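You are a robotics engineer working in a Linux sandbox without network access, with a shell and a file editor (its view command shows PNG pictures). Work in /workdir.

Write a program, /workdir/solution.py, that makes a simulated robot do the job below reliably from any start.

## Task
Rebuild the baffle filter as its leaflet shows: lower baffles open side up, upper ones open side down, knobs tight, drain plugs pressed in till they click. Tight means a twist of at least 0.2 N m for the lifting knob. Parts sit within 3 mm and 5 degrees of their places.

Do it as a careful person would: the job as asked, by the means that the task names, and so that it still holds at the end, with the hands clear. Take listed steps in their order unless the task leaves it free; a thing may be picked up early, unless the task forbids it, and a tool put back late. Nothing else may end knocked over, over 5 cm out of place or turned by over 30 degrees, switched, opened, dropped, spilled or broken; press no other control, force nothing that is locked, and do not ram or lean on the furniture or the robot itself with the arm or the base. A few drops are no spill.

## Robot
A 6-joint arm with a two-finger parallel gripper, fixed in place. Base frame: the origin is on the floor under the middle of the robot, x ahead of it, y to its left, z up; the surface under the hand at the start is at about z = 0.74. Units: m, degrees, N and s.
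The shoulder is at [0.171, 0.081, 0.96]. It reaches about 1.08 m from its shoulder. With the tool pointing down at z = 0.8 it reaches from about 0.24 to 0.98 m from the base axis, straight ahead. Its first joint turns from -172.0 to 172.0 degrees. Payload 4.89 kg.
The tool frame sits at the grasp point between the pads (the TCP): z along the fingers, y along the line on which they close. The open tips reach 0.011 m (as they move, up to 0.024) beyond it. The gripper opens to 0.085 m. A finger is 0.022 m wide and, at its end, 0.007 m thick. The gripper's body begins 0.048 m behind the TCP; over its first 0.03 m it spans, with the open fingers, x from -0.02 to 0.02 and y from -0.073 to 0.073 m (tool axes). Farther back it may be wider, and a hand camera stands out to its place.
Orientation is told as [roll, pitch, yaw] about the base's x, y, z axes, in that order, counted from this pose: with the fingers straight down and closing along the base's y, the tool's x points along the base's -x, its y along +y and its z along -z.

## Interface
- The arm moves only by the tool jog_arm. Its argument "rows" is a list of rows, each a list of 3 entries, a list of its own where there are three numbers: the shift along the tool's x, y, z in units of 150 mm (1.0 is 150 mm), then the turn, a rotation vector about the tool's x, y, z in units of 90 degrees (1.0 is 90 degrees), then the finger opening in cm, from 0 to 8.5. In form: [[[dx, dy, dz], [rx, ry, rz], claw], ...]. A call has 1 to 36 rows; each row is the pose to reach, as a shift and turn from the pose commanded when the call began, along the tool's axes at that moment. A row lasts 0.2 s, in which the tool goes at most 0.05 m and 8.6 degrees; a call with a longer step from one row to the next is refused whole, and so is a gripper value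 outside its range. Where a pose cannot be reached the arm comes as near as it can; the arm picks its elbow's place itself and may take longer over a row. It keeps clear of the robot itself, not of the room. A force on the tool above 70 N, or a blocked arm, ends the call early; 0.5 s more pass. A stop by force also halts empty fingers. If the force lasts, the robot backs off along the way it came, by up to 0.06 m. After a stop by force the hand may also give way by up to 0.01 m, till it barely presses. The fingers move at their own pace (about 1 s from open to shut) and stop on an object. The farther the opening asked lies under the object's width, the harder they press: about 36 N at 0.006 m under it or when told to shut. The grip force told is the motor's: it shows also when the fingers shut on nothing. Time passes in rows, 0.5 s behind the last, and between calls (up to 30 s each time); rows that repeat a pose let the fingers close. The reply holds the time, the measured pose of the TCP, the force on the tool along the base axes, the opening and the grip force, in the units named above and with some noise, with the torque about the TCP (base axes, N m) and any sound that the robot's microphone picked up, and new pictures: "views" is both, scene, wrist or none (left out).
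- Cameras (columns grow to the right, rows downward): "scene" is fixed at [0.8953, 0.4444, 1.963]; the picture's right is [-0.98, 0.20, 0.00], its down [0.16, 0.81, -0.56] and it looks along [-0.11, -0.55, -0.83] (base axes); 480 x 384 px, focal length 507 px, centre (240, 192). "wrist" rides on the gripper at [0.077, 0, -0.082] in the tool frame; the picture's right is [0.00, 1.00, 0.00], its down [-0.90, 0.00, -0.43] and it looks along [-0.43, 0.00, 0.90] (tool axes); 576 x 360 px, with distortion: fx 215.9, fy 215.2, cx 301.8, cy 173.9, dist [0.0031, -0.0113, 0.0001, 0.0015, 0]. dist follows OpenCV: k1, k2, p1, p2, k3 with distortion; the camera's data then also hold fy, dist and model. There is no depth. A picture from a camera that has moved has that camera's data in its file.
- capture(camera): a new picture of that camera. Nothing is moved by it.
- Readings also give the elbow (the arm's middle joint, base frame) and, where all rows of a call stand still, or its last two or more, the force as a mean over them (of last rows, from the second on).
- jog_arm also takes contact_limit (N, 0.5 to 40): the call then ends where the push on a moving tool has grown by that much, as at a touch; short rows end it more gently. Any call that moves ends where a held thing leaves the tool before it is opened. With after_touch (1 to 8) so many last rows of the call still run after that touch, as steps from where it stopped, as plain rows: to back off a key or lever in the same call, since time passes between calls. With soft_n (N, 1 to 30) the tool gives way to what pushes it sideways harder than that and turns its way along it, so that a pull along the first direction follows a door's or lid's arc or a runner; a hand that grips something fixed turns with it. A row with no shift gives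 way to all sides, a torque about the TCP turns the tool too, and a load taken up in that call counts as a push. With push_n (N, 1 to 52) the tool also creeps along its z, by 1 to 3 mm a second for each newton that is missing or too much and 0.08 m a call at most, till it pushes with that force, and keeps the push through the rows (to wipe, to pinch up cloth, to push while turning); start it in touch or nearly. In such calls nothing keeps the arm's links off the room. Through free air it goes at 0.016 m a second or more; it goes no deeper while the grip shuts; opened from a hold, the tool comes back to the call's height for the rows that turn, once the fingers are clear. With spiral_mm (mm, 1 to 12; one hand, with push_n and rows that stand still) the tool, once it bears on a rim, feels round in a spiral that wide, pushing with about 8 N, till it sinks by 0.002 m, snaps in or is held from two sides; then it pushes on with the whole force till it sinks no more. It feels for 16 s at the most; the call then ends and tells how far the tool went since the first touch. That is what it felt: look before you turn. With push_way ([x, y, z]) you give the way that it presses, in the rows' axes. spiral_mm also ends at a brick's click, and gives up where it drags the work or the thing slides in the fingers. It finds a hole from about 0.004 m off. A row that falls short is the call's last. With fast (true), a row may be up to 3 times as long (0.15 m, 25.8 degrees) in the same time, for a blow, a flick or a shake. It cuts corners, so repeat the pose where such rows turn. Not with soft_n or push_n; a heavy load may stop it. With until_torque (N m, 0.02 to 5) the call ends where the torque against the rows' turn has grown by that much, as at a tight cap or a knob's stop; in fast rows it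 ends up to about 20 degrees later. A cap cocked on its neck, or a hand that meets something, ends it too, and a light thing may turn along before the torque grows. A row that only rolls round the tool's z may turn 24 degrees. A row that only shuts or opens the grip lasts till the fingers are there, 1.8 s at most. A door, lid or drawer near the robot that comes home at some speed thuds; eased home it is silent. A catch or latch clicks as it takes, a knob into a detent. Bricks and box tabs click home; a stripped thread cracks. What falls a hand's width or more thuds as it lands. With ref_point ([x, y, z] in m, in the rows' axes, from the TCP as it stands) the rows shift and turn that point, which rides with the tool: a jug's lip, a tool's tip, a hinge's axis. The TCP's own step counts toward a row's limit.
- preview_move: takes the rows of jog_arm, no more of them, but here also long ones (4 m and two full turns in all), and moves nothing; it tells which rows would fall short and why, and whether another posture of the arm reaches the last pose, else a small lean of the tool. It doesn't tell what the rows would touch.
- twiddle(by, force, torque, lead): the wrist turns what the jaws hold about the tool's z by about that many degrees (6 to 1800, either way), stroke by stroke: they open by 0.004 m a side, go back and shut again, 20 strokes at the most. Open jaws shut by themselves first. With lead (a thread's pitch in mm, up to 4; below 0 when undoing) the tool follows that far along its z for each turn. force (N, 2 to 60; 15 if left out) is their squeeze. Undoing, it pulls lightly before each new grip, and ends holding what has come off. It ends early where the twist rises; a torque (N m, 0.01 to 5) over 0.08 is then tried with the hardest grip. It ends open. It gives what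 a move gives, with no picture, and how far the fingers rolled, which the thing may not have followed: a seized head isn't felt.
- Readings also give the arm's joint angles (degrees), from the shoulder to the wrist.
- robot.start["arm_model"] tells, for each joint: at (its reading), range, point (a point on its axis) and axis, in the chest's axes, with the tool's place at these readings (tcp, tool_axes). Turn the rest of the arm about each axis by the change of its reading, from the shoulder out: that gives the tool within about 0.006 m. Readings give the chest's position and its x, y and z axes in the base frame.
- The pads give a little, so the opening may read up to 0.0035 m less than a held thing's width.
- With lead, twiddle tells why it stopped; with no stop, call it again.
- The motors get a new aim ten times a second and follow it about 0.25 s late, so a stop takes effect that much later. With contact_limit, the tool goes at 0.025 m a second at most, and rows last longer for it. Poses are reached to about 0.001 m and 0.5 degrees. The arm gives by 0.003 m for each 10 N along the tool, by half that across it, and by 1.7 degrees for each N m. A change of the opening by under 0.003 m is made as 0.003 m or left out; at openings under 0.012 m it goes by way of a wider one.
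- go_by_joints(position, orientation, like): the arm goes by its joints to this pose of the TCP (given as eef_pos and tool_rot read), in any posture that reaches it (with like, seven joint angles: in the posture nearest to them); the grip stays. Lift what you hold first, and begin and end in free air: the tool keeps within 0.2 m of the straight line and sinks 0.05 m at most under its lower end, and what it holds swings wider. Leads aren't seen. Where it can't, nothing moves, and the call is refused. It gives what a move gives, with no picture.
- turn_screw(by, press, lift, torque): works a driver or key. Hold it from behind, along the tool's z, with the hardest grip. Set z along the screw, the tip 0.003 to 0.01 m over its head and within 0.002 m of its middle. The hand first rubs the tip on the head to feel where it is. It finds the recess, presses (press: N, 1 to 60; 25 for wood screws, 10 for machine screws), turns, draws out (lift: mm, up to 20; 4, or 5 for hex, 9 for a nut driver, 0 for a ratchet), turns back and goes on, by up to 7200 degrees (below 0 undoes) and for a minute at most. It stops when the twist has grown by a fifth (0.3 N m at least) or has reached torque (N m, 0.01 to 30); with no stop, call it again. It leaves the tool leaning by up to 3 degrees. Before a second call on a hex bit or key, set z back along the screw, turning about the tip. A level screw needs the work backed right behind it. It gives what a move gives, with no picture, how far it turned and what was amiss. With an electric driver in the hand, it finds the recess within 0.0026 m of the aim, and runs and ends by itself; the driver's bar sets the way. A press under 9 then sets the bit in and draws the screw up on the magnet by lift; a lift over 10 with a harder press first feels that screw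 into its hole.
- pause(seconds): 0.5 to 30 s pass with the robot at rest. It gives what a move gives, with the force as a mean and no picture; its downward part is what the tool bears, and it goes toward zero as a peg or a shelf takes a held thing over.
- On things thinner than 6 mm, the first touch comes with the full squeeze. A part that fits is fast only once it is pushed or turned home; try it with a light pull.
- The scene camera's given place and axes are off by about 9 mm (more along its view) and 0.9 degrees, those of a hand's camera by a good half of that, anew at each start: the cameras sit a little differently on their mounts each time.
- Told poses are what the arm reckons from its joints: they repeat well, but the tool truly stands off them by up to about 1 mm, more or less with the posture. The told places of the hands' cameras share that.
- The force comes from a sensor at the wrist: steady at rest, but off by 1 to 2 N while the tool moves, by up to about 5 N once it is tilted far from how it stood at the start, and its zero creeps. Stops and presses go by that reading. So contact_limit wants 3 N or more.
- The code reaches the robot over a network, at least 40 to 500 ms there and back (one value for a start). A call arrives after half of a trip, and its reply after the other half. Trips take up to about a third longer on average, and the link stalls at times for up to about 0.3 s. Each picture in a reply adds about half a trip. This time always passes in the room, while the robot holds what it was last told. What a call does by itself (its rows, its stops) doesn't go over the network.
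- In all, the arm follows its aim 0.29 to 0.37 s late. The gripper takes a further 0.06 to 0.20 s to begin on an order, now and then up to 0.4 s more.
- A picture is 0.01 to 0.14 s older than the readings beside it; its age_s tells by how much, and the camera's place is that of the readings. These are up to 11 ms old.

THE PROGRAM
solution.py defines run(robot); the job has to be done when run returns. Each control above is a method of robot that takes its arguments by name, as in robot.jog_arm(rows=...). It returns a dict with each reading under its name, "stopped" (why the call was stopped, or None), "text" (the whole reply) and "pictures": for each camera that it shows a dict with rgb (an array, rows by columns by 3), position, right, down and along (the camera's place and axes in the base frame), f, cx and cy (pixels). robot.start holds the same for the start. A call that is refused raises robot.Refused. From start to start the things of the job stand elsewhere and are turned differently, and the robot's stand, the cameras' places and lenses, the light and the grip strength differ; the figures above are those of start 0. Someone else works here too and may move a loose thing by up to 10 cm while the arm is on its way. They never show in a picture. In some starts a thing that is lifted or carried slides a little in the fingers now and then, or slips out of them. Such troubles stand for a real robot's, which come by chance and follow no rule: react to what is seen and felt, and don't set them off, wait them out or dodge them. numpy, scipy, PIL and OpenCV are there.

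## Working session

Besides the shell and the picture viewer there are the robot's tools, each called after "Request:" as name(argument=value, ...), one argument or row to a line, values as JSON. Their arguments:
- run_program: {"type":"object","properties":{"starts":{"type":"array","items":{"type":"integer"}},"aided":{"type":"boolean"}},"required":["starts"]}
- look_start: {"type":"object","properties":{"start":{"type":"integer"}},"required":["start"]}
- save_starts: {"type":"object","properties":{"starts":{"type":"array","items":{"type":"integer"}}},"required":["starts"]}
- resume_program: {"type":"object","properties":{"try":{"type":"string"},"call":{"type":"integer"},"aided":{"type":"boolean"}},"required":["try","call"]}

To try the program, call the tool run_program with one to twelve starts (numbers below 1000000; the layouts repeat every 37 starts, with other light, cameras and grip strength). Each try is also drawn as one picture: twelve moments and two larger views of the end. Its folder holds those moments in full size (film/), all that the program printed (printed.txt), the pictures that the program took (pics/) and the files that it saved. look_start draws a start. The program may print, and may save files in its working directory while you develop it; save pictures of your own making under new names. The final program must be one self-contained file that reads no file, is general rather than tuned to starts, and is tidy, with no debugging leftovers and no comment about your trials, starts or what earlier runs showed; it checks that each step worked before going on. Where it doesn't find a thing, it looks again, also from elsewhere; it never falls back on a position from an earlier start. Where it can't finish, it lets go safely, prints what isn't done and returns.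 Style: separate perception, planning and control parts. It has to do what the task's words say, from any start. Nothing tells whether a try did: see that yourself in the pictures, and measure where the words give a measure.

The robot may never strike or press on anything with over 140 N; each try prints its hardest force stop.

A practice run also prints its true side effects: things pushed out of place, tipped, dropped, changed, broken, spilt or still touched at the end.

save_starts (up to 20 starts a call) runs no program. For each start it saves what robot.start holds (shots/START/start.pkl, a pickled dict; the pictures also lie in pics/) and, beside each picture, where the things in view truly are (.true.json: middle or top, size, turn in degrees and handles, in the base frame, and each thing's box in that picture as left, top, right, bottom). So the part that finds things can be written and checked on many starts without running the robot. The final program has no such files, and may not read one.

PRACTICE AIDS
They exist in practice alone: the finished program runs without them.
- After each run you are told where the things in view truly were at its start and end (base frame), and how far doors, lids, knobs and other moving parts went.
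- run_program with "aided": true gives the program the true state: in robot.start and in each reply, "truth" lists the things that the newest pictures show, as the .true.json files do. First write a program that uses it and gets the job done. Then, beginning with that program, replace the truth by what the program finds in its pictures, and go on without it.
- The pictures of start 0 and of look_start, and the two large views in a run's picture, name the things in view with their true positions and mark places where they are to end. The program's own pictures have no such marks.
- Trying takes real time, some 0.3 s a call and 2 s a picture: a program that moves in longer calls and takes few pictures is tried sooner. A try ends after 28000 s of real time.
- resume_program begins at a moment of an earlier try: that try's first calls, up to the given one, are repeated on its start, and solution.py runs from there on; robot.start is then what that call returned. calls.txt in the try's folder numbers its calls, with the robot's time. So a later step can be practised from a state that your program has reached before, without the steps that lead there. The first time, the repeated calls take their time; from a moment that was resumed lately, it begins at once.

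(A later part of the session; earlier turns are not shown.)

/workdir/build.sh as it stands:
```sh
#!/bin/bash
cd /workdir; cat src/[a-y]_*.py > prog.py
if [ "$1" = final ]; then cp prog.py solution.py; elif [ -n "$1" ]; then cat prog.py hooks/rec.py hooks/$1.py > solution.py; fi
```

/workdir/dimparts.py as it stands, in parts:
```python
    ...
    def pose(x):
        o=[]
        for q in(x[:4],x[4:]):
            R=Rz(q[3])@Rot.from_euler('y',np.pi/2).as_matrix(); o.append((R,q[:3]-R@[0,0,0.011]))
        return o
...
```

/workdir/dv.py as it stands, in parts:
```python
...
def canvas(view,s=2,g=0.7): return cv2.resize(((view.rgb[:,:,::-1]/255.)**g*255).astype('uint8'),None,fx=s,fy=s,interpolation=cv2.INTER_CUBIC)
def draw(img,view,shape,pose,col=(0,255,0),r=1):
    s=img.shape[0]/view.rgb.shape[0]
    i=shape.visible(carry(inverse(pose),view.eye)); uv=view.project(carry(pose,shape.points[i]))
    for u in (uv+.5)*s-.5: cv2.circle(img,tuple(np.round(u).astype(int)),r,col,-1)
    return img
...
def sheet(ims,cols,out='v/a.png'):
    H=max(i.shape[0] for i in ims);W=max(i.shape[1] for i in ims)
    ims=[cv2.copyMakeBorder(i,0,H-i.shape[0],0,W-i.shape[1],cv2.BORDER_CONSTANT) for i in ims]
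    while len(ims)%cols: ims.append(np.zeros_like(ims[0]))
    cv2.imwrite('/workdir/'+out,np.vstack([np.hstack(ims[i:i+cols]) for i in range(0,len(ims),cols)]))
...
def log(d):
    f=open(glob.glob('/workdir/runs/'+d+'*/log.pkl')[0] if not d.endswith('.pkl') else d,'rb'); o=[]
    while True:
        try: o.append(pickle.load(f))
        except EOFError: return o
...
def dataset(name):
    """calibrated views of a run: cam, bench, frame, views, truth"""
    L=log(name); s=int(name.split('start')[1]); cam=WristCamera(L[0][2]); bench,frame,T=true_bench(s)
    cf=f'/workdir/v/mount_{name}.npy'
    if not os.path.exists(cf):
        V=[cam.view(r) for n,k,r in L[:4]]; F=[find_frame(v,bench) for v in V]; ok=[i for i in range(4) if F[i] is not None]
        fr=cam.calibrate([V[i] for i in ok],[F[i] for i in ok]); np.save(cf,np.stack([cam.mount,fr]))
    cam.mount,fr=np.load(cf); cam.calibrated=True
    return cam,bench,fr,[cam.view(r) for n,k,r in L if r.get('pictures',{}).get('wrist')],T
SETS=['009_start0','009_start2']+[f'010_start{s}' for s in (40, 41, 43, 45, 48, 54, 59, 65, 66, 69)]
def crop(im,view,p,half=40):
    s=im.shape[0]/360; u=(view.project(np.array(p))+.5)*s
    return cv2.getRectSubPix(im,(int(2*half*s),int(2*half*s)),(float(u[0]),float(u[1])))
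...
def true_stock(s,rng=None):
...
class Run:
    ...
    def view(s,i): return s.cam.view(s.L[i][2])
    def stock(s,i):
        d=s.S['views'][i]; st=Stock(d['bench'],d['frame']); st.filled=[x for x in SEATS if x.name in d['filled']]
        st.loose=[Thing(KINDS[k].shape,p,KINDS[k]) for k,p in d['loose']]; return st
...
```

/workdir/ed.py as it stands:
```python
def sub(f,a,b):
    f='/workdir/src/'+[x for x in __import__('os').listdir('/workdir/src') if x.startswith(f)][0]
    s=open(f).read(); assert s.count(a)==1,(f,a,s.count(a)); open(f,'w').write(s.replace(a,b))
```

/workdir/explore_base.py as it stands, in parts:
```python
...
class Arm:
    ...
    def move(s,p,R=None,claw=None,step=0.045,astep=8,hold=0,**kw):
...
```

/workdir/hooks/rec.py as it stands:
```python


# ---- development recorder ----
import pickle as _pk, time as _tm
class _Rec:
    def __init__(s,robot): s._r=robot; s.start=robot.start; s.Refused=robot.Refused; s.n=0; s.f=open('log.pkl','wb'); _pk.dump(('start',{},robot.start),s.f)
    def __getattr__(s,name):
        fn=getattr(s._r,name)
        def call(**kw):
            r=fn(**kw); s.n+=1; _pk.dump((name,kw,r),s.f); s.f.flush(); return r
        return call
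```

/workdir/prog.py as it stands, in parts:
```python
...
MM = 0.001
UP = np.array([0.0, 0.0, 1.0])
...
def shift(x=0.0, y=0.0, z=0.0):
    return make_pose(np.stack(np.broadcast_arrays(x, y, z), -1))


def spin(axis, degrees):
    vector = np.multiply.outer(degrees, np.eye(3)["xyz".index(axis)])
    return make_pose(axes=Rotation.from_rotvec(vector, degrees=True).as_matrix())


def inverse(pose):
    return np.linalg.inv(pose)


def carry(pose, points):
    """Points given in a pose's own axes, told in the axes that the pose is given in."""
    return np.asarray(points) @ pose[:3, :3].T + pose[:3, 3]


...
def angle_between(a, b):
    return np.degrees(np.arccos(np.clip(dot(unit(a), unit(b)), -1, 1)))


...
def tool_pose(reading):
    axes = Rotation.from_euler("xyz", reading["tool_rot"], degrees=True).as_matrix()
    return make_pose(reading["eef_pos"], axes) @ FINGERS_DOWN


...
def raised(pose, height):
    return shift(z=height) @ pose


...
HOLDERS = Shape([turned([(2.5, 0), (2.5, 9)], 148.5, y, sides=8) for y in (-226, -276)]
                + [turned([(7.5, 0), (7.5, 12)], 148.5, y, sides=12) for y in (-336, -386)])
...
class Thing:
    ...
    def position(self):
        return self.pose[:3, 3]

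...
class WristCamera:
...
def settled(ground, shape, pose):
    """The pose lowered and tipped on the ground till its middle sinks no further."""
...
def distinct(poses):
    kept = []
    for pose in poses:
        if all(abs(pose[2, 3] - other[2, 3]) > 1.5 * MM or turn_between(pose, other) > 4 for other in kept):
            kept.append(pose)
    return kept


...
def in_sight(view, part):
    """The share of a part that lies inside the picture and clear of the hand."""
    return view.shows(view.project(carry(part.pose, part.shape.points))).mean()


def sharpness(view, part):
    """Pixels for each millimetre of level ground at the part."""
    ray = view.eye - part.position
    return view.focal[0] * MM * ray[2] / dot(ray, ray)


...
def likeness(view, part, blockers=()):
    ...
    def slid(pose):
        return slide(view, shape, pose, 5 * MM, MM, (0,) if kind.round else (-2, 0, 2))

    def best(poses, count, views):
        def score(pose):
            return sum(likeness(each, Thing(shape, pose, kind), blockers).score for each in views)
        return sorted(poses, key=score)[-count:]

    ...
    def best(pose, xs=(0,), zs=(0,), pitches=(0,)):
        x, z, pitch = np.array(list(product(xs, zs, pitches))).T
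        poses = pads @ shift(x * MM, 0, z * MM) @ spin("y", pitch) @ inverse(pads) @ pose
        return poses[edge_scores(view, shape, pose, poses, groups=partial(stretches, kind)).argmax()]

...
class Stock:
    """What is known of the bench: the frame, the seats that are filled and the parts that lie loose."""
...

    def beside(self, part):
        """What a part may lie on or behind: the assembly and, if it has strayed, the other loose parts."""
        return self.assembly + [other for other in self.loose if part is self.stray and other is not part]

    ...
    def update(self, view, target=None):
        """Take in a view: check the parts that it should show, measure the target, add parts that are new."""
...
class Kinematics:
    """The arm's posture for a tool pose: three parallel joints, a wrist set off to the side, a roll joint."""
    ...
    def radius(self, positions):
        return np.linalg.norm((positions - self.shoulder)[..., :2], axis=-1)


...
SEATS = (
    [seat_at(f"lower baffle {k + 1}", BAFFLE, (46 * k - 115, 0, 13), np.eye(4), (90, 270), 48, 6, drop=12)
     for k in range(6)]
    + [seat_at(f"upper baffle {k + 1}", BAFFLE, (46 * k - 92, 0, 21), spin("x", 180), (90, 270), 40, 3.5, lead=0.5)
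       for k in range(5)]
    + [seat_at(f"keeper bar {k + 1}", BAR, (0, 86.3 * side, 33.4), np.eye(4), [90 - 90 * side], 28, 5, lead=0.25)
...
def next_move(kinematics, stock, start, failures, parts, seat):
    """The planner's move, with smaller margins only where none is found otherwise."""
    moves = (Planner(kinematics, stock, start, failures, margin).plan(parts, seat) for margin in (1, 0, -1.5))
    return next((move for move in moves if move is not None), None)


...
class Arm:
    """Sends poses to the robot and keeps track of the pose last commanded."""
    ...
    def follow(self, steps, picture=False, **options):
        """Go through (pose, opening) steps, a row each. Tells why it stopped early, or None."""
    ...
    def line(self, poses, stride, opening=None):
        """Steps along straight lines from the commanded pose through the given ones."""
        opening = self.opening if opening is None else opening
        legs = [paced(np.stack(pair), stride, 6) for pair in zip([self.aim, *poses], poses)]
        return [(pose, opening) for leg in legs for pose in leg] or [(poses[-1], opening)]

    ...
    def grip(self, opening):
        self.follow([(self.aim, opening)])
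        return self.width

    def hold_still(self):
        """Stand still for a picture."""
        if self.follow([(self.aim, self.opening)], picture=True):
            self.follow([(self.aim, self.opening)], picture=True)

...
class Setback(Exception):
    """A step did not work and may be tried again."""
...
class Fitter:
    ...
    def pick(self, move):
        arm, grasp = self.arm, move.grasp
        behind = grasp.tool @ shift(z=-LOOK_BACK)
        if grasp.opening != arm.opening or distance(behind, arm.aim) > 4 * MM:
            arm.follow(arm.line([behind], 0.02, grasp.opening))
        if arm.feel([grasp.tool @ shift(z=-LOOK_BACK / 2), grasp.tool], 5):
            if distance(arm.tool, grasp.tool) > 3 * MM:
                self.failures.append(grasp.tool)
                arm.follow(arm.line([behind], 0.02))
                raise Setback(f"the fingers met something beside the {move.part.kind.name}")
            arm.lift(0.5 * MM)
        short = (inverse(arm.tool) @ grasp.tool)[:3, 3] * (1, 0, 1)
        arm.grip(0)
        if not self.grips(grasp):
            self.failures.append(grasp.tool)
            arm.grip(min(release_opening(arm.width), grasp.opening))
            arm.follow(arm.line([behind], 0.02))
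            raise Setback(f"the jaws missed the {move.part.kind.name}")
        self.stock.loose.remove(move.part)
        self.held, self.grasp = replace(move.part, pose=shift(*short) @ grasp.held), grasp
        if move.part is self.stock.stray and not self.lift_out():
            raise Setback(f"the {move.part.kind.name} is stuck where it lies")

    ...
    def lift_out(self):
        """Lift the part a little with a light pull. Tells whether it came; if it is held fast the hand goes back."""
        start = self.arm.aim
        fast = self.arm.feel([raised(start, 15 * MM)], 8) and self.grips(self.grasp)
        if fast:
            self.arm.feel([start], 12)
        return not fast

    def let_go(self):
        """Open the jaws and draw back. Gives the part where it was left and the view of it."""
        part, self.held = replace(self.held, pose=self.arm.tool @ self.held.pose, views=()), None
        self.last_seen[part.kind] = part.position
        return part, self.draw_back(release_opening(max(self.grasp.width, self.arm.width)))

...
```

Request:
resume_program(
  try="022_start173",
  call=162,
)

```text
start 173: the program ran to its end; ended at 483 s after 7 calls; force stops 0; side effects: none; picture: runs/023_start173/film.png
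truly, at the start (base frame, m): baffle middle [0.491, 0.519, 0.755], turned 134.0 degrees; baffle middle [0.595, 0.395, 0.757], turned 0.0 degrees; baffle middle [0.655, 0.395, 0.757], turned 0.0 degrees; baffle middle [0.715, 0.395, 0.757], turned 0.0 degrees; baffle middle [0.788, 0.448, 0.757], turned -2.0 degrees; baffle middle [0.835, 0.395, 0.757], turned 0.0 degrees; baffle middle [0.535, -0.205, 0.757], turned 180.0 degrees; baffle middle [0.595, -0.205, 0.757], turned 180.0 degrees; baffle middle [0.655, -0.205, 0.757], turned 180.0 degrees; baffle middle [0.715, -0.205, 0.757], turned 180.0 degrees; baffle middle [0.775, -0.205, 0.757], turned 180.0 degrees; keeper bar middle [0.769, 0.095, 0.755], turned -90.0 degrees; keeper bar middle [0.834, 0.155, 0.755], turned -90.0 degrees; lifting knob middle [0.781, -0.08, 0.763], turned -89.0 degrees; lifting knob middle [0.831, -0.248, 0.764], turned -154.0 degrees; drain plug middle [0.842, -0.366, 0.748], turned -80.0 degrees
truly, at the end (base frame, m): baffle middle [0.619, 0.026, 0.763], turned 90.0 degrees; baffle middle [0.619, -0.02, 0.763], turned -90.0 degrees; baffle middle [0.619, 0.003, 0.771], turned -90.0 degrees; baffle middle [0.62, 0.049, 0.771], turned -90.0 degrees; baffle middle [0.619, 0.094, 0.771], turned -90.0 degrees; baffle middle [0.619, 0.141, 0.771], turned -90.0 degrees; baffle middle [0.62, 0.187, 0.771], turned -90.0 degrees; keeper bar middle [0.533, 0.095, 0.783], turned -90.0 degrees; lifting knob middle [0.525, 0.095, 0.802], turned -102.0 degrees; lifting knob middle [0.832, -0.248, 0.765], turned -154.0 degrees; drain plug middle [0.842, -0.366, 0.748], turned -80.0 degrees; drain plug middle [0.761, -0.325, 0.758], turned 119.0 degrees; filter leaflet middle [0.973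, 0.095, 0.873], turned -90.0 degrees; filter board middle [0.685, 0.095, 0.75], turned -90.0 degrees; filter frame middle [0.619, 0.095, 0.775], turned -90.0 degrees
start 463.7 [0.8321, -0.2475, 0.788] 0.0278 [-2.5, 0.2, -0.1] [0.02, 0.07, 0.05] 
pull 465.0 [0.8321, -0.2475, 0.788] 0.0278 [-2.8, 1.7, -0.5] [0.01, 0.02, 0.04] stopped in row 3: the force on the tool changed by as much as was aske
back 466.1 [0.8321, -0.2475, 0.788] 0.0278 [-2.7, 1.5, -0.5] [0.03, 0.01, 0.05] 
twist 471.7 [0.8321, -0.2477, 0.794] 0.0278 [-0.7, 0.3, -3.7] [0.02, 0.01, -0.32] 
twist 477.4 [0.8321, -0.2474, 0.7983] 0.0278 [-0.3, 0.0, -3.0] [0.06, 0.11, -0.22] 
twist 479.8 [0.8341, -0.2486, 0.8062] 0.0 [0.4, -0.7, -0.2] [0.1, 0.05, 0.02] stopped in row 9: the held thing left the tool; the commanded pose is 
False
pull 481.5 [0.8342, -0.2484, 0.8212] 0.0 [0.3, -0.7, -0.4] [0.11, 0.03, 0.01]
```

```bash
cd /workdir && cat > hooks/x1.py <<'E'

def run(robot):
    robot=_Rec(robot); arm=Arm(robot); arm.opening=0
    def say(t): r=arm.reading; print(t,r['time_s'],r['eef_pos'],r['gripper_width'],r['force'],r['torque'],(r['stopped'] or '')[:50])
    start=arm.aim; foot=start@shift(z=0.034)
    for axis in 'xy':
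        for a in (6,12,-6,-12,0):
            arm.follow(arm.line([raised(foot@spin(axis,a)@shift(z=-0.034),2*MM)],0.02)); say(f'{axis}{a}')
        arm.grip(0.04); arm.follow(arm.line([start],0.02)); arm.hold_still(); arm.grip(0)
    for a in (5,10,15,20,30): arm.follow(arm.line([start@spin('z',a)],0.02)); say(f'z{a}')
    arm.grip(0.04); arm.follow(arm.line([start],0.02)); arm.hold_still()
    r=robot.twiddle(by=-180,force=60,torque=2,lead=-4); print(r['text'][-400:])
E
./build.sh x1
```

```text
(no output)
```

Request:
resume_program(
  try="022_start173",
  call=162,
)

```text
start 173: the program ran to its end; ended at 514 s after 27 calls; force stops 0; side effects: none; picture: runs/024_start173/film.png
truly, at the start (base frame, m): baffle middle [0.491, 0.519, 0.755], turned 134.0 degrees; baffle middle [0.595, 0.395, 0.757], turned 0.0 degrees; baffle middle [0.655, 0.395, 0.757], turned 0.0 degrees; baffle middle [0.715, 0.395, 0.757], turned 0.0 degrees; baffle middle [0.788, 0.448, 0.757], turned -2.0 degrees; baffle middle [0.835, 0.395, 0.757], turned 0.0 degrees; baffle middle [0.535, -0.205, 0.757], turned 180.0 degrees; baffle middle [0.595, -0.205, 0.757], turned 180.0 degrees; baffle middle [0.655, -0.205, 0.757], turned 180.0 degrees; baffle middle [0.715, -0.205, 0.757], turned 180.0 degrees; baffle middle [0.775, -0.205, 0.757], turned 180.0 degrees; keeper bar middle [0.769, 0.095, 0.755], turned -90.0 degrees; keeper bar middle [0.834, 0.155, 0.755], turned -90.0 degrees; lifting knob middle [0.781, -0.08, 0.763], turned -89.0 degrees; lifting knob middle [0.831, -0.248, 0.764], turned -154.0 degrees; drain plug middle [0.842, -0.366, 0.748], turned -80.0 degrees
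truly, at the end (base frame, m): baffle middle [0.619, 0.026, 0.763], turned 90.0 degrees; baffle middle [0.619, -0.02, 0.763], turned -90.0 degrees; baffle middle [0.619, 0.003, 0.771], turned -90.0 degrees; baffle middle [0.62, 0.049, 0.771], turned -90.0 degrees; baffle middle [0.619, 0.094, 0.771], turned -90.0 degrees; baffle middle [0.619, 0.141, 0.771], turned -90.0 degrees; baffle middle [0.62, 0.187, 0.771], turned -90.0 degrees; keeper bar middle [0.533, 0.095, 0.783], turned -90.0 degrees; keeper bar middle [0.705, 0.095, 0.783], turned 90.0 degrees; lifting knob middle [0.525, 0.095, 0.802], turned -102.0 degrees; lifting knob middle [0.832, -0.248, 0.765], turned -154.0 degrees; drain plug middle [0.842, -0.366, 0.748], turned -80.0 degrees; drain plug middle [0.761, -0.325, 0.758], turned 119.0 degrees; filter leaflet middle [0.973, 0.095, 0.873], turned -90.0 degrees; filter board middle [0.685, 0.095, 0.75], turned -90.0 degrees; filter frame middle [0.619, 0.095, 0.775], turned -90.0 degrees
x6 465.0 [0.8343, -0.2469, 0.7878] 0.0281 [-8.4, 1.2, -2.9] [-0.08, -0.39, 0.11] 
x12 466.2 [0.8369, -0.2474, 0.7877] 0.0289 [-10.5, 1.3, -0.6] [0.03, -0.38, 0.13] 
x-6 467.9 [0.8305, -0.2474, 0.7854] 0.0285 [9.0, -1.7, -8.9] [0.13, 0.33, 0.13] 
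x-12 469.2 [0.8282, -0.2476, 0.786] 0.0289 [11.5, -1.1, -8.1] [0.03, 0.48, 0.12] 
x0 470.6 [0.8316, -0.2474, 0.7857] 0.0274 [-2.1, 0.5, -10.4] [-0.14, -0.23, 0.23] 
y6 477.9 [0.832, -0.2502, 0.7881] 0.0278 [-1.6, 2.0, -3.2] [-0.11, -0.04, 0.1] 
y12 479.1 [0.8321, -0.2522, 0.7876] 0.0278 [-3.2, 5.9, -2.9] [-0.04, -0.11, 0.2] 
y-6 480.7 [0.832, -0.2461, 0.7884] 0.0278 [0.2, -4.5, -5.5] [0.12, 0.16, 0.16] 
y-12 482.0 [0.8321, -0.244, 0.7879] 0.0278 [1.1, -7.7, -4.0] [0.05, 0.22, 0.15] 
y0 483.4 [0.8321, -0.248, 0.7886] 0.0278 [-3.0, 1.0, -3.3] [-0.14, -0.02, 0.24] 
z5 490.2 [0.832, -0.2478, 0.7872] 0.0278 [-0.8, -1.5, -0.9] [0.03, 0.07, 0.53] 
z10 491.3 [0.832, -0.2476, 0.7872] 0.0281 [0.0, 0.0, -0.5] [-0.01, 0.02, 0.47] 
z15 493.4 [0.8321, -0.2475, 0.7873] 0.0281 [0.1, 0.0, 0.0] [0.02, 0.02, 0.38] 
z20 494.5 [0.8321, -0.2476, 0.7874] 0.0278 [0.2, -0.4, -0.4] [0.08, 0.04, 0.3] 
z30 495.7 [0.8322, -0.2476, 0.7876] 0.0263 [-0.2, -0.1, -0.6] [0.03, 0.0, 0.46] 
832, -0.2472, 0.7893]
tool_rot: [0.1, 0.0, 89.4]
force: [0.0, -0.2, -0.5]
mean force: [0.03, -0.08, -0.54]
torque: [0.04, -0.02, 0.0]
gripper_width: 0.0411
grip_force: 0.1
joint angles: [-27.3, 55.0, 0.0, 61.1, 116.0, 90.0, -116.7]
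elbow: [0.372, -0.1531, 1.2041]
chest position: [0.0, -0.0002, 0.9601]
chest axes: [[1.0, 0.0, 0.0], [0.0, 1.0, 0.0], [0.0, 0.0, 1.0]]
fingers rolled: -180.0
strokes: 2
```

```bash
cd /workdir && echo == 152; awk '/approach lower baffle 5/{f=1} /approach upper baffle 1/{f=0} f' runs/022_start152/trace.txt | sed -E 's/(keeper|knob|drain )\[[^]]*\]\/[0-9]+ ?//g; s/baffle\[[^]]*\]\/1[78][0-9] ?//g' | cut -c1-150; head -1 runs/022_start152/trace.txt | cut -c1-600; awk '/drain plug 2/{f=1} f' runs/022_start152/trace.txt | cut -c1-140 | head -16; echo == 180; grep -B6 -A3 "70 N" runs/022_start180/trace.txt | cut -c1-170; echo == 161; grep -B8 -A12 "insert RAISED Setback the baffle has left" runs/022_start161/trace.txt | cut -c1-170
```

```text
== 152
41/140 approach lower baffle 5 baffle[934, -234, 757]/0 lean 0>0 w30+16 cost 0.6
42/145 feel False left -0.1,0.4,0.2 F -0.1,-0.3,0.7
43/147 pick w 30.0 d -0.2,0,-0.2 r 0,0,0
44/150 measure_held d 0,0,-0.5 r 0,-0.2,0 s0.59
44/150 frame True d -0.2,-0.1,0 r 0,0,0 [0.66 0.66]
45/153 feel True left -0.4,0,-3.2 F 0.1,0.3,0.7
46/154 lower True 0.1,-0.2,1.6
48/158 frame True d -0.2,-0.1,0 r 0,0,0 [0.66 0.66]
48/158 shows_seated True d -0.2,-0.4,0 r -0.3,-3.8,0 e0.68 c1.00
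61/224 search baffle[1092, -194, 753]/13
76/293 search baffle[1094, -193, 751]/19
89/359 search baffle[1098, -194, 755]/21 
101/418 search baffle[1100, -200, 752]/19
118/498 search baffle[1092, -194, 753]/13
139/579 search baffle[1093, -192, 753]/10
140/586 approach lower baffle 6 baffle[1093, -192, 751]/9 lean 33>12 w1+16 cost 11.4
142/595 feel False left -0.3,0.5,0 F -0.6,-1.3,-0.5
143/596 pick w 2.0 d 0.5,0,-0.1 r 0,0,0
144/600 measure_held d 0.7,0,-0.1 r 0,2.1,0 s0.55
144/600 frame True d 0.2,0,0 r 0,0,0 [0.66 0.66]
145/603 feel True left 0.3,-0.7,-7.5 F -0.4,0.7,1.5
146/604 lower True -0.3,0.4,5.5
148/608 frame True d 0.4,0.1,0 r 0,0,0 [0.63 0.63]
148/608 shows_seated False d -0.5,0.5,3.4 r 2.0,-0.9,-0.4 e0.52 c0.98
149/610 frame True d 0,-0.3,0 r 0,0,0 [0.67 0.67]
149/610 shows_seated True d 0.2,0.7,0.8 r 0.1,-5.1,-0.1 e0.68 c1.00
8/27 survey keeper[717, -441, 755]/0 keeper[761, -485, 755]/0 knob[603, -646, 767]/0 baffle[509, -657, 757]/180 baffle[382, -529, 757]/180 baffle[467, -615, 757]/180 baffle[340, -488, 757]/180 baffle[425, -573, 757]/180 baffle[912, -94, 757]/0 baffle[935, -235, 757]/0 baffle[805, -104, 757]/0 baffle[903, -179, 757]/0 baffle[765, -65, 757]/0 knob[349, -673, 768]/4 drain [409, -716, 758]/90 drain [468, -810, 758]/91 frame [611.3, -335.2, 750.0] 44.97 in bench [-65.4, 0.6, 0.1]
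302/1043 approach drain plug 2 drain [469, -809, 757]/86 STAGE lean 0>4 w16+16 cost 0.3
303/1050 feel False left -0.1,-0.1,-0.6 F 0.5,0.6,1.0
304/1051 pick w 14.8 d 0.1,0,0.6 r 0,0,0
305/1054 measure_held d 0.4,0,0.3 r 0,9.7,0 s0.65
306/1057 feel True left -0.9,0.1,-3.6 F 0.2,0.7,1.2
311/1071 approach drain plug 2 drain [376, -580, 757]/90 lean 57>33 w16+16 cost 6.4
313/1084 feel False left 0.7,0.7,-0.3 F 1.7,-0.5,4.8
314/1086 pick w 14.8 d -0.8,0,-0.7 r 0,0,0
315/1089 measure_held d -0.5,0,-0.5 r 0,0.1,0 s0.58
315/1089 frame True d 0.5,-0.7,0 r 0,0,-0.1 [0.63 0.63]
315/1089 insert RAISED Setback the drain plug cannot be seated as it is held
315/1089 place RAISED Setback the drain plug cannot be seated as it is held
316/1091 feel False left 0.1,0.3,0.2 F -0.5,-0.2,-2.1
319/1095 measure_held d 0,0,0 r 0,-0.5,0 s0.62
320/1098 feel True left -0.1,0.3,-4.7 F 0.1,-0.3,0.2
323/1106 approach RAISED Setback the drain plug is not as it was seen
== 180
213/690 press (9,) {} False  z 798.8
213/690 lower True 0.3,-0.9,-0.6
215/694 frame True d 0.1,-0.3,0 r 0,0,0.1 [0.79 0.79]
215/694 shows_seated True d 0.1,0,-1.2 r 0.4,0.9,0 e0.84 c0.92
217/698 feel True left 0.2,-0.3,-8.5 F -0.5,-0.5,0.4
218/699 jog heard snap
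218/699 press (24.0, 48) {} True  the force on the tool passed its limit at 70 N (the readings a z 809.2
219/700 press_home True
220/706 approach drain plug 2 drain [229, -828, 748]/90 STAGE lean 0>0 w16+16 cost 0.6
221/717 feel False left -0.7,0.2,-0.9 F -0.8,-0.5,0.6
== 161
36/115 shows_seated True d 0.3,-0.6,1.7 r 0.5,-2.2,0 e0.73 c1.00
37/118 approach lower baffle 4 baffle[891, -262, 757]/0 lean 0>0 w30+16 cost 0.6
38/126 feel False left -0.1,0.6,0.7 F -0.1,-0.4,1.2
39/127 pick w 30.0 d -0.4,0,-0.7 r 0,0,0
40/130 measure_held d 0.4,0,0.4 r 0,-1.4,0 s0.65
40/130 frame True d -0.1,0.2,0 r 0,0,0 [0.74 0.74]
41/134 feel True left -0.1,0,-8.1 F -0.4,0,0.1
41/134 lower RAISED Setback the baffle has left the jaws
41/134 insert RAISED Setback the baffle has left the jaws
41/134 place RAISED Setback the baffle has left the jaws
42/135 feel False left -0.1,0.4,-1.0 F 0,-1.2,-0.1
45/139 frame True d 0,-0.7,0 r 0,0,0 [0.77 0.77]
45/139 frame True d 0,0,0 r 0,0,0 [0.77 0.77]
45/139 shows_seated True d 0.1,-0.2,0.1 r -0.1,-1.4,0.1 e0.76 c0.99
45/139 inspect baffle[934, -304, 757]/0 baffle[976, -347, 757]/0 baffle[509, -728, 757]/180 baffle[339, -558, 757]/180 baffle[466, -686, 757]/180 baffle[423, -643, 757]/1
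46/142 approach lower baffle 5 baffle[933, -305, 757]/0 lean 12>12 w30+16 cost 1.9
47/149 feel False left 0.1,0,0.2 F 0.2,-0.4,0.3
48/150 pick w 30.0 d -0.1,0,-0.1 r 0,0,0
49/153 measure_held d 0,0,-0.2 r 0,-0.9,0 s0.60
49/153 frame True d 0.2,0.7,0 r 0,0,0 [0.75 0.75]
50/156 feel False left 0,0.1,-2.2 F -1.3,0.5,2.8
```

```bash
cd /workdir && export OMP_NUM_THREADS=1 OPENBLAS_NUM_THREADS=1 && cat > t15.py <<'E'
from dv import *
name='022_start152'; cam,bench,fr,V,T=dataset(name); L=log(name)
t=[x for x in T if x['name']=='baffle' and x['centre'][0]>1.05][0]; print(t)
st=true_stock(152); P=[p for p in st.loose if p.position[0]>1.05][0]; print(P.pose, carry(inverse(bench),P.position)); kin=Kinematics(L[0][2]); print('radius',kin.radius(P.position))
ims=[]; ids=[]
for i,(n,k,r) in enumerate(L[:141]):
    if r.get('pictures',{}).get('wrist'):
        v=cam.view(r); s=in_sight(v,P)
        if s>0.6 and sharpness(v,P)>0.3: ids.append(i); print(i,round(s,2),round(sharpness(v,P),2),np.round(likeness(v,P),2),end=' | ')
for i in ids[:3]+ids[-9:]:
    v=cam.view(L[i][2]); im=draw(canvas(v,2),v,P.shape,P.pose); im=crop(im,v,P.position,80); cv2.putText(im,str(i),(5,20),0,0.7,(255,255,255),2); ims.append(im)
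sheet(ims,4)
E
python3 t15.py
```

```text
{'name': 'baffle', 'centre': [1.091, -0.194, 0.757], 'size': [0.03, 0.17, 0.014], 'yaw': -19.0, 'tilt': 0, 'foot_top_z': [0.75, 0.764], 'box': [91, 64, 154, 78]}
[[ 0.3256 -0.9455  0.      1.091 ]
 [ 0.9455  0.3256  0.     -0.194 ]
 [ 0.      0.      1.      0.757 ]
 [ 0.      0.      0.      1.    ]] [0.1739 0.4394 0.007 ]
radius 1.049013641474695
8 0.66 0.44 [235.88   0.61   0.99] | 25 0.75 0.42 [370.37   0.63   0.99] | 41 0.6 0.43 [110.06   0.65   0.98] | 53 0.72 0.61 [363.49   0.68   0.99] | 56 1.0 0.51 [369.19   0.62   0.96] | 57 1.0 0.68 [271.86   0.54   0.99] | 67 0.95 0.33 [244.55   0.6    0.99] | 72 1.0 0.79 [313.79   0.56   0.99] | 82 1.0 0.32 [135.71   0.58   0.95] | 85 0.64 0.53 [408.47   0.67   0.99] | 86 1.0 0.39 [206.02   0.61   1.  ] | 101 1.0 0.43 [167.54   0.62   0.95] | 109 1.0 0.36 [185.66   0.64   0.92] | 113 0.64 0.74 [525.3    0.67   0.99] | 114 1.0 0.68 [269.88   0.53   0.99] | 126 0.75 0.63 [383.71   0.62   1.  ] | 134 1.0 0.79 [321.13   0.6    0.98] | 140 0.84 0.96 [422.61   0.57   0.96] | 
```

View /workdir/v/a.png

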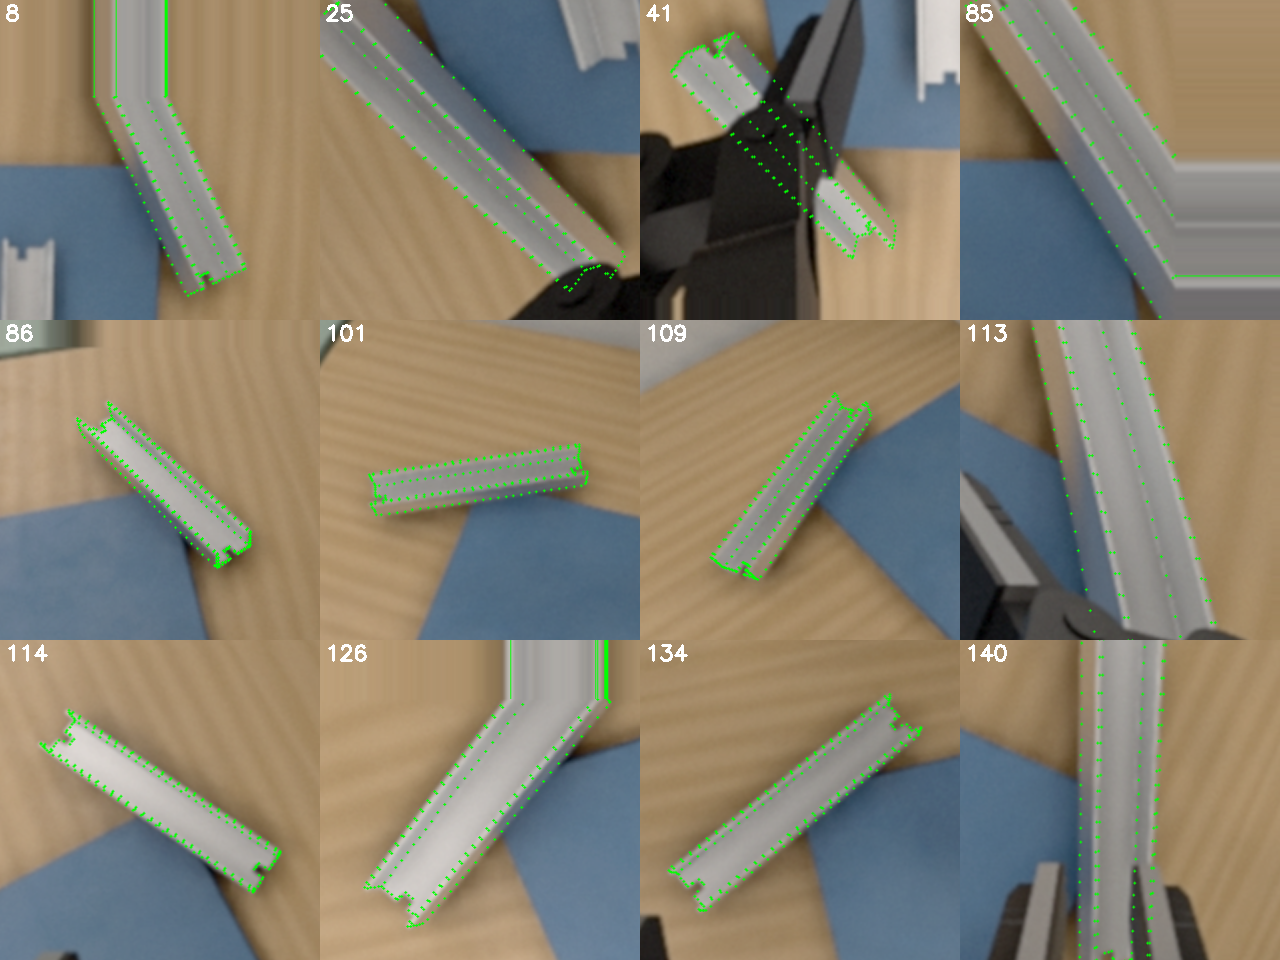

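```bash
cd /workdir && export OMP_NUM_THREADS=1 OPENBLAS_NUM_THREADS=1 && cat > t16.py <<'E'
from dv import *
name='022_start152'; cam,bench,fr,V,T=dataset(name); L=log(name)
st=true_stock(152); P=[p for p in st.loose if p.position[0]>1.05][0]; kin=Kinematics(L[0][2])
for i in (8,25,53,56,57,67,72,82,86,101,109,114,126,134,140):
    s=Stock(bench,fr); s.filled=SEATS[:5]; s.update(cam.view(L[i][2])); q=[p for p in s.loose if np.linalg.norm(p.position-P.position)<0.04]
    if not q: print(i,'none'); continue
    m=next_move(kin,s,tool_pose(L[i][2]),(),q,SEATS[5])
    print(i,np.round((q[0].position-P.position)*1000,1),round(angle_between(q[0].pose[:3,2],UP),1),m is not None)
E
./build.sh; python3 t16.py; python3 - <<'E'
from ed import sub
sub('d_',"""        starts = [nudge @ shift(*ray * (level - (low + high) / 2) / ray[2]) @ guess
                  for guess, level, nudge in product(guesses, np.linspace(low, high, 2 + int((high - low) / 0.015)), nudges)]
        guesses = best([slid(pose) for pose in distinct(settled(ground, shape, pose) for pose in starts)], 8, views)
""","""        levels = [shift(*ray * (level - (low + high) / 2) / ray[2])
                  for level in np.linspace(low, high, 2 + int((high - low) / 0.015))]
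        tipped = [settled(ground, shape, nudge @ level @ guess) for guess, level, nudge in product(guesses, levels, nudges)]
        balanced = [] if kind.round else [levels[-1] @ guess for guess in guesses]
        guesses = best([slid(pose) for pose in distinct(tipped + balanced)], 8, views)
""")
E
./build.sh; echo; python3 t16.py
```

```text
8 none
25 [13.9 -2.2 -5.4] 19.5 False
53 [ 3.  -5.6 -5.4] 19.5 False
56 [ 7.7 -3.9 -6.5] 23.0 False
57 [ 1.7 -0.  -5.4] 19.5 False
67 none
72 [ 1.6 -3.  -5.4] 19.5 False
82 none
86 [ 7.9  1.  -5.4] 19.5 False
101 [ 8.9 -5.9 -5.4] 19.5 False
109 [ 9.  -4.7 -5.4] 19.5 False
114 [ 1.7 -0.  -5.4] 19.5 False
126 [ 3.7  6.1 -5.4] 19.5 False
134 [ 3.3  2.3 -5.4] 19.5 False
140 [-2.7  2.9 -5.4] 19.5 False

8 [-0.2  0.3  0.1] 3.2 True
25 [-0.3  0.3 -0.1] 2.7 True
53 [-0.1  1.   0.2] 0.6 True
56 [-0.4  1.2  0.1] 2.8 True
57 [-1.4  0.7  0.4] 1.2 True
67 none
72 [0.8 1.  0.5] 1.1 True
82 none
86 [-0.7  0.8  0.5] 2.2 True
101 [-0.7  1.   0.4] 4.5 True
109 [-2.2  2.  -0.1] 0.4 True
114 [-1.4  0.9  0.4] 1.1 True
126 [-0.2  1.3  0.1] 1.6 True
134 [0.6 0.8 0.4] 1.1 True
140 [-1.   0.8  0.1] 2.1 True
```

```bash
cd /workdir && export OMP_NUM_THREADS=1 OPENBLAS_NUM_THREADS=1 && python3 - <<'E'
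from ed import sub
sub('d_','''    def beside(self, part):''','''    def may_be_caught(self, part):
        """Whether a part has strayed or lies against one of the mat's holders."""
        gaps = carry(part.pose, part.shape.points)[:, None] - carry(self.bench, HOLDERS.points[::5])
        return part is self.stray or np.linalg.norm(gaps, axis=2).min() < 8 * MM

    def beside(self, part):''')
sub('t_','''        if move.part is self.stock.stray and not self.lift_out():
            raise Setback(f"the {move.part.kind.name} is stuck where it lies")''','''        if self.stock.may_be_caught(move.part) and not self.lift_out():
            self.let_go()
            raise Setback(f"the {move.part.kind.name} is stuck where it lies")''')
E
./build.sh; python3 - <<'E'
from dv import *
for s in range(37):
    st=true_stock(s); o=[p.kind.name for p in st.loose if st.may_be_caught(p)]
    if o: print(s,o,end='; ')
E
./build.sh dbg
```

```text
0 ['knob', 'knob']; 2 ['knob']; 4 ['knob']; 6 ['knob']; 12 ['knob', 'drain plug']; 14 ['knob']; 17 ['knob']; 18 ['knob', 'knob']; 25 ['knob']; 26 ['knob']; 27 ['knob']; 29 ['knob', 'knob']; 31 ['knob']; 36 ['knob']; 
```

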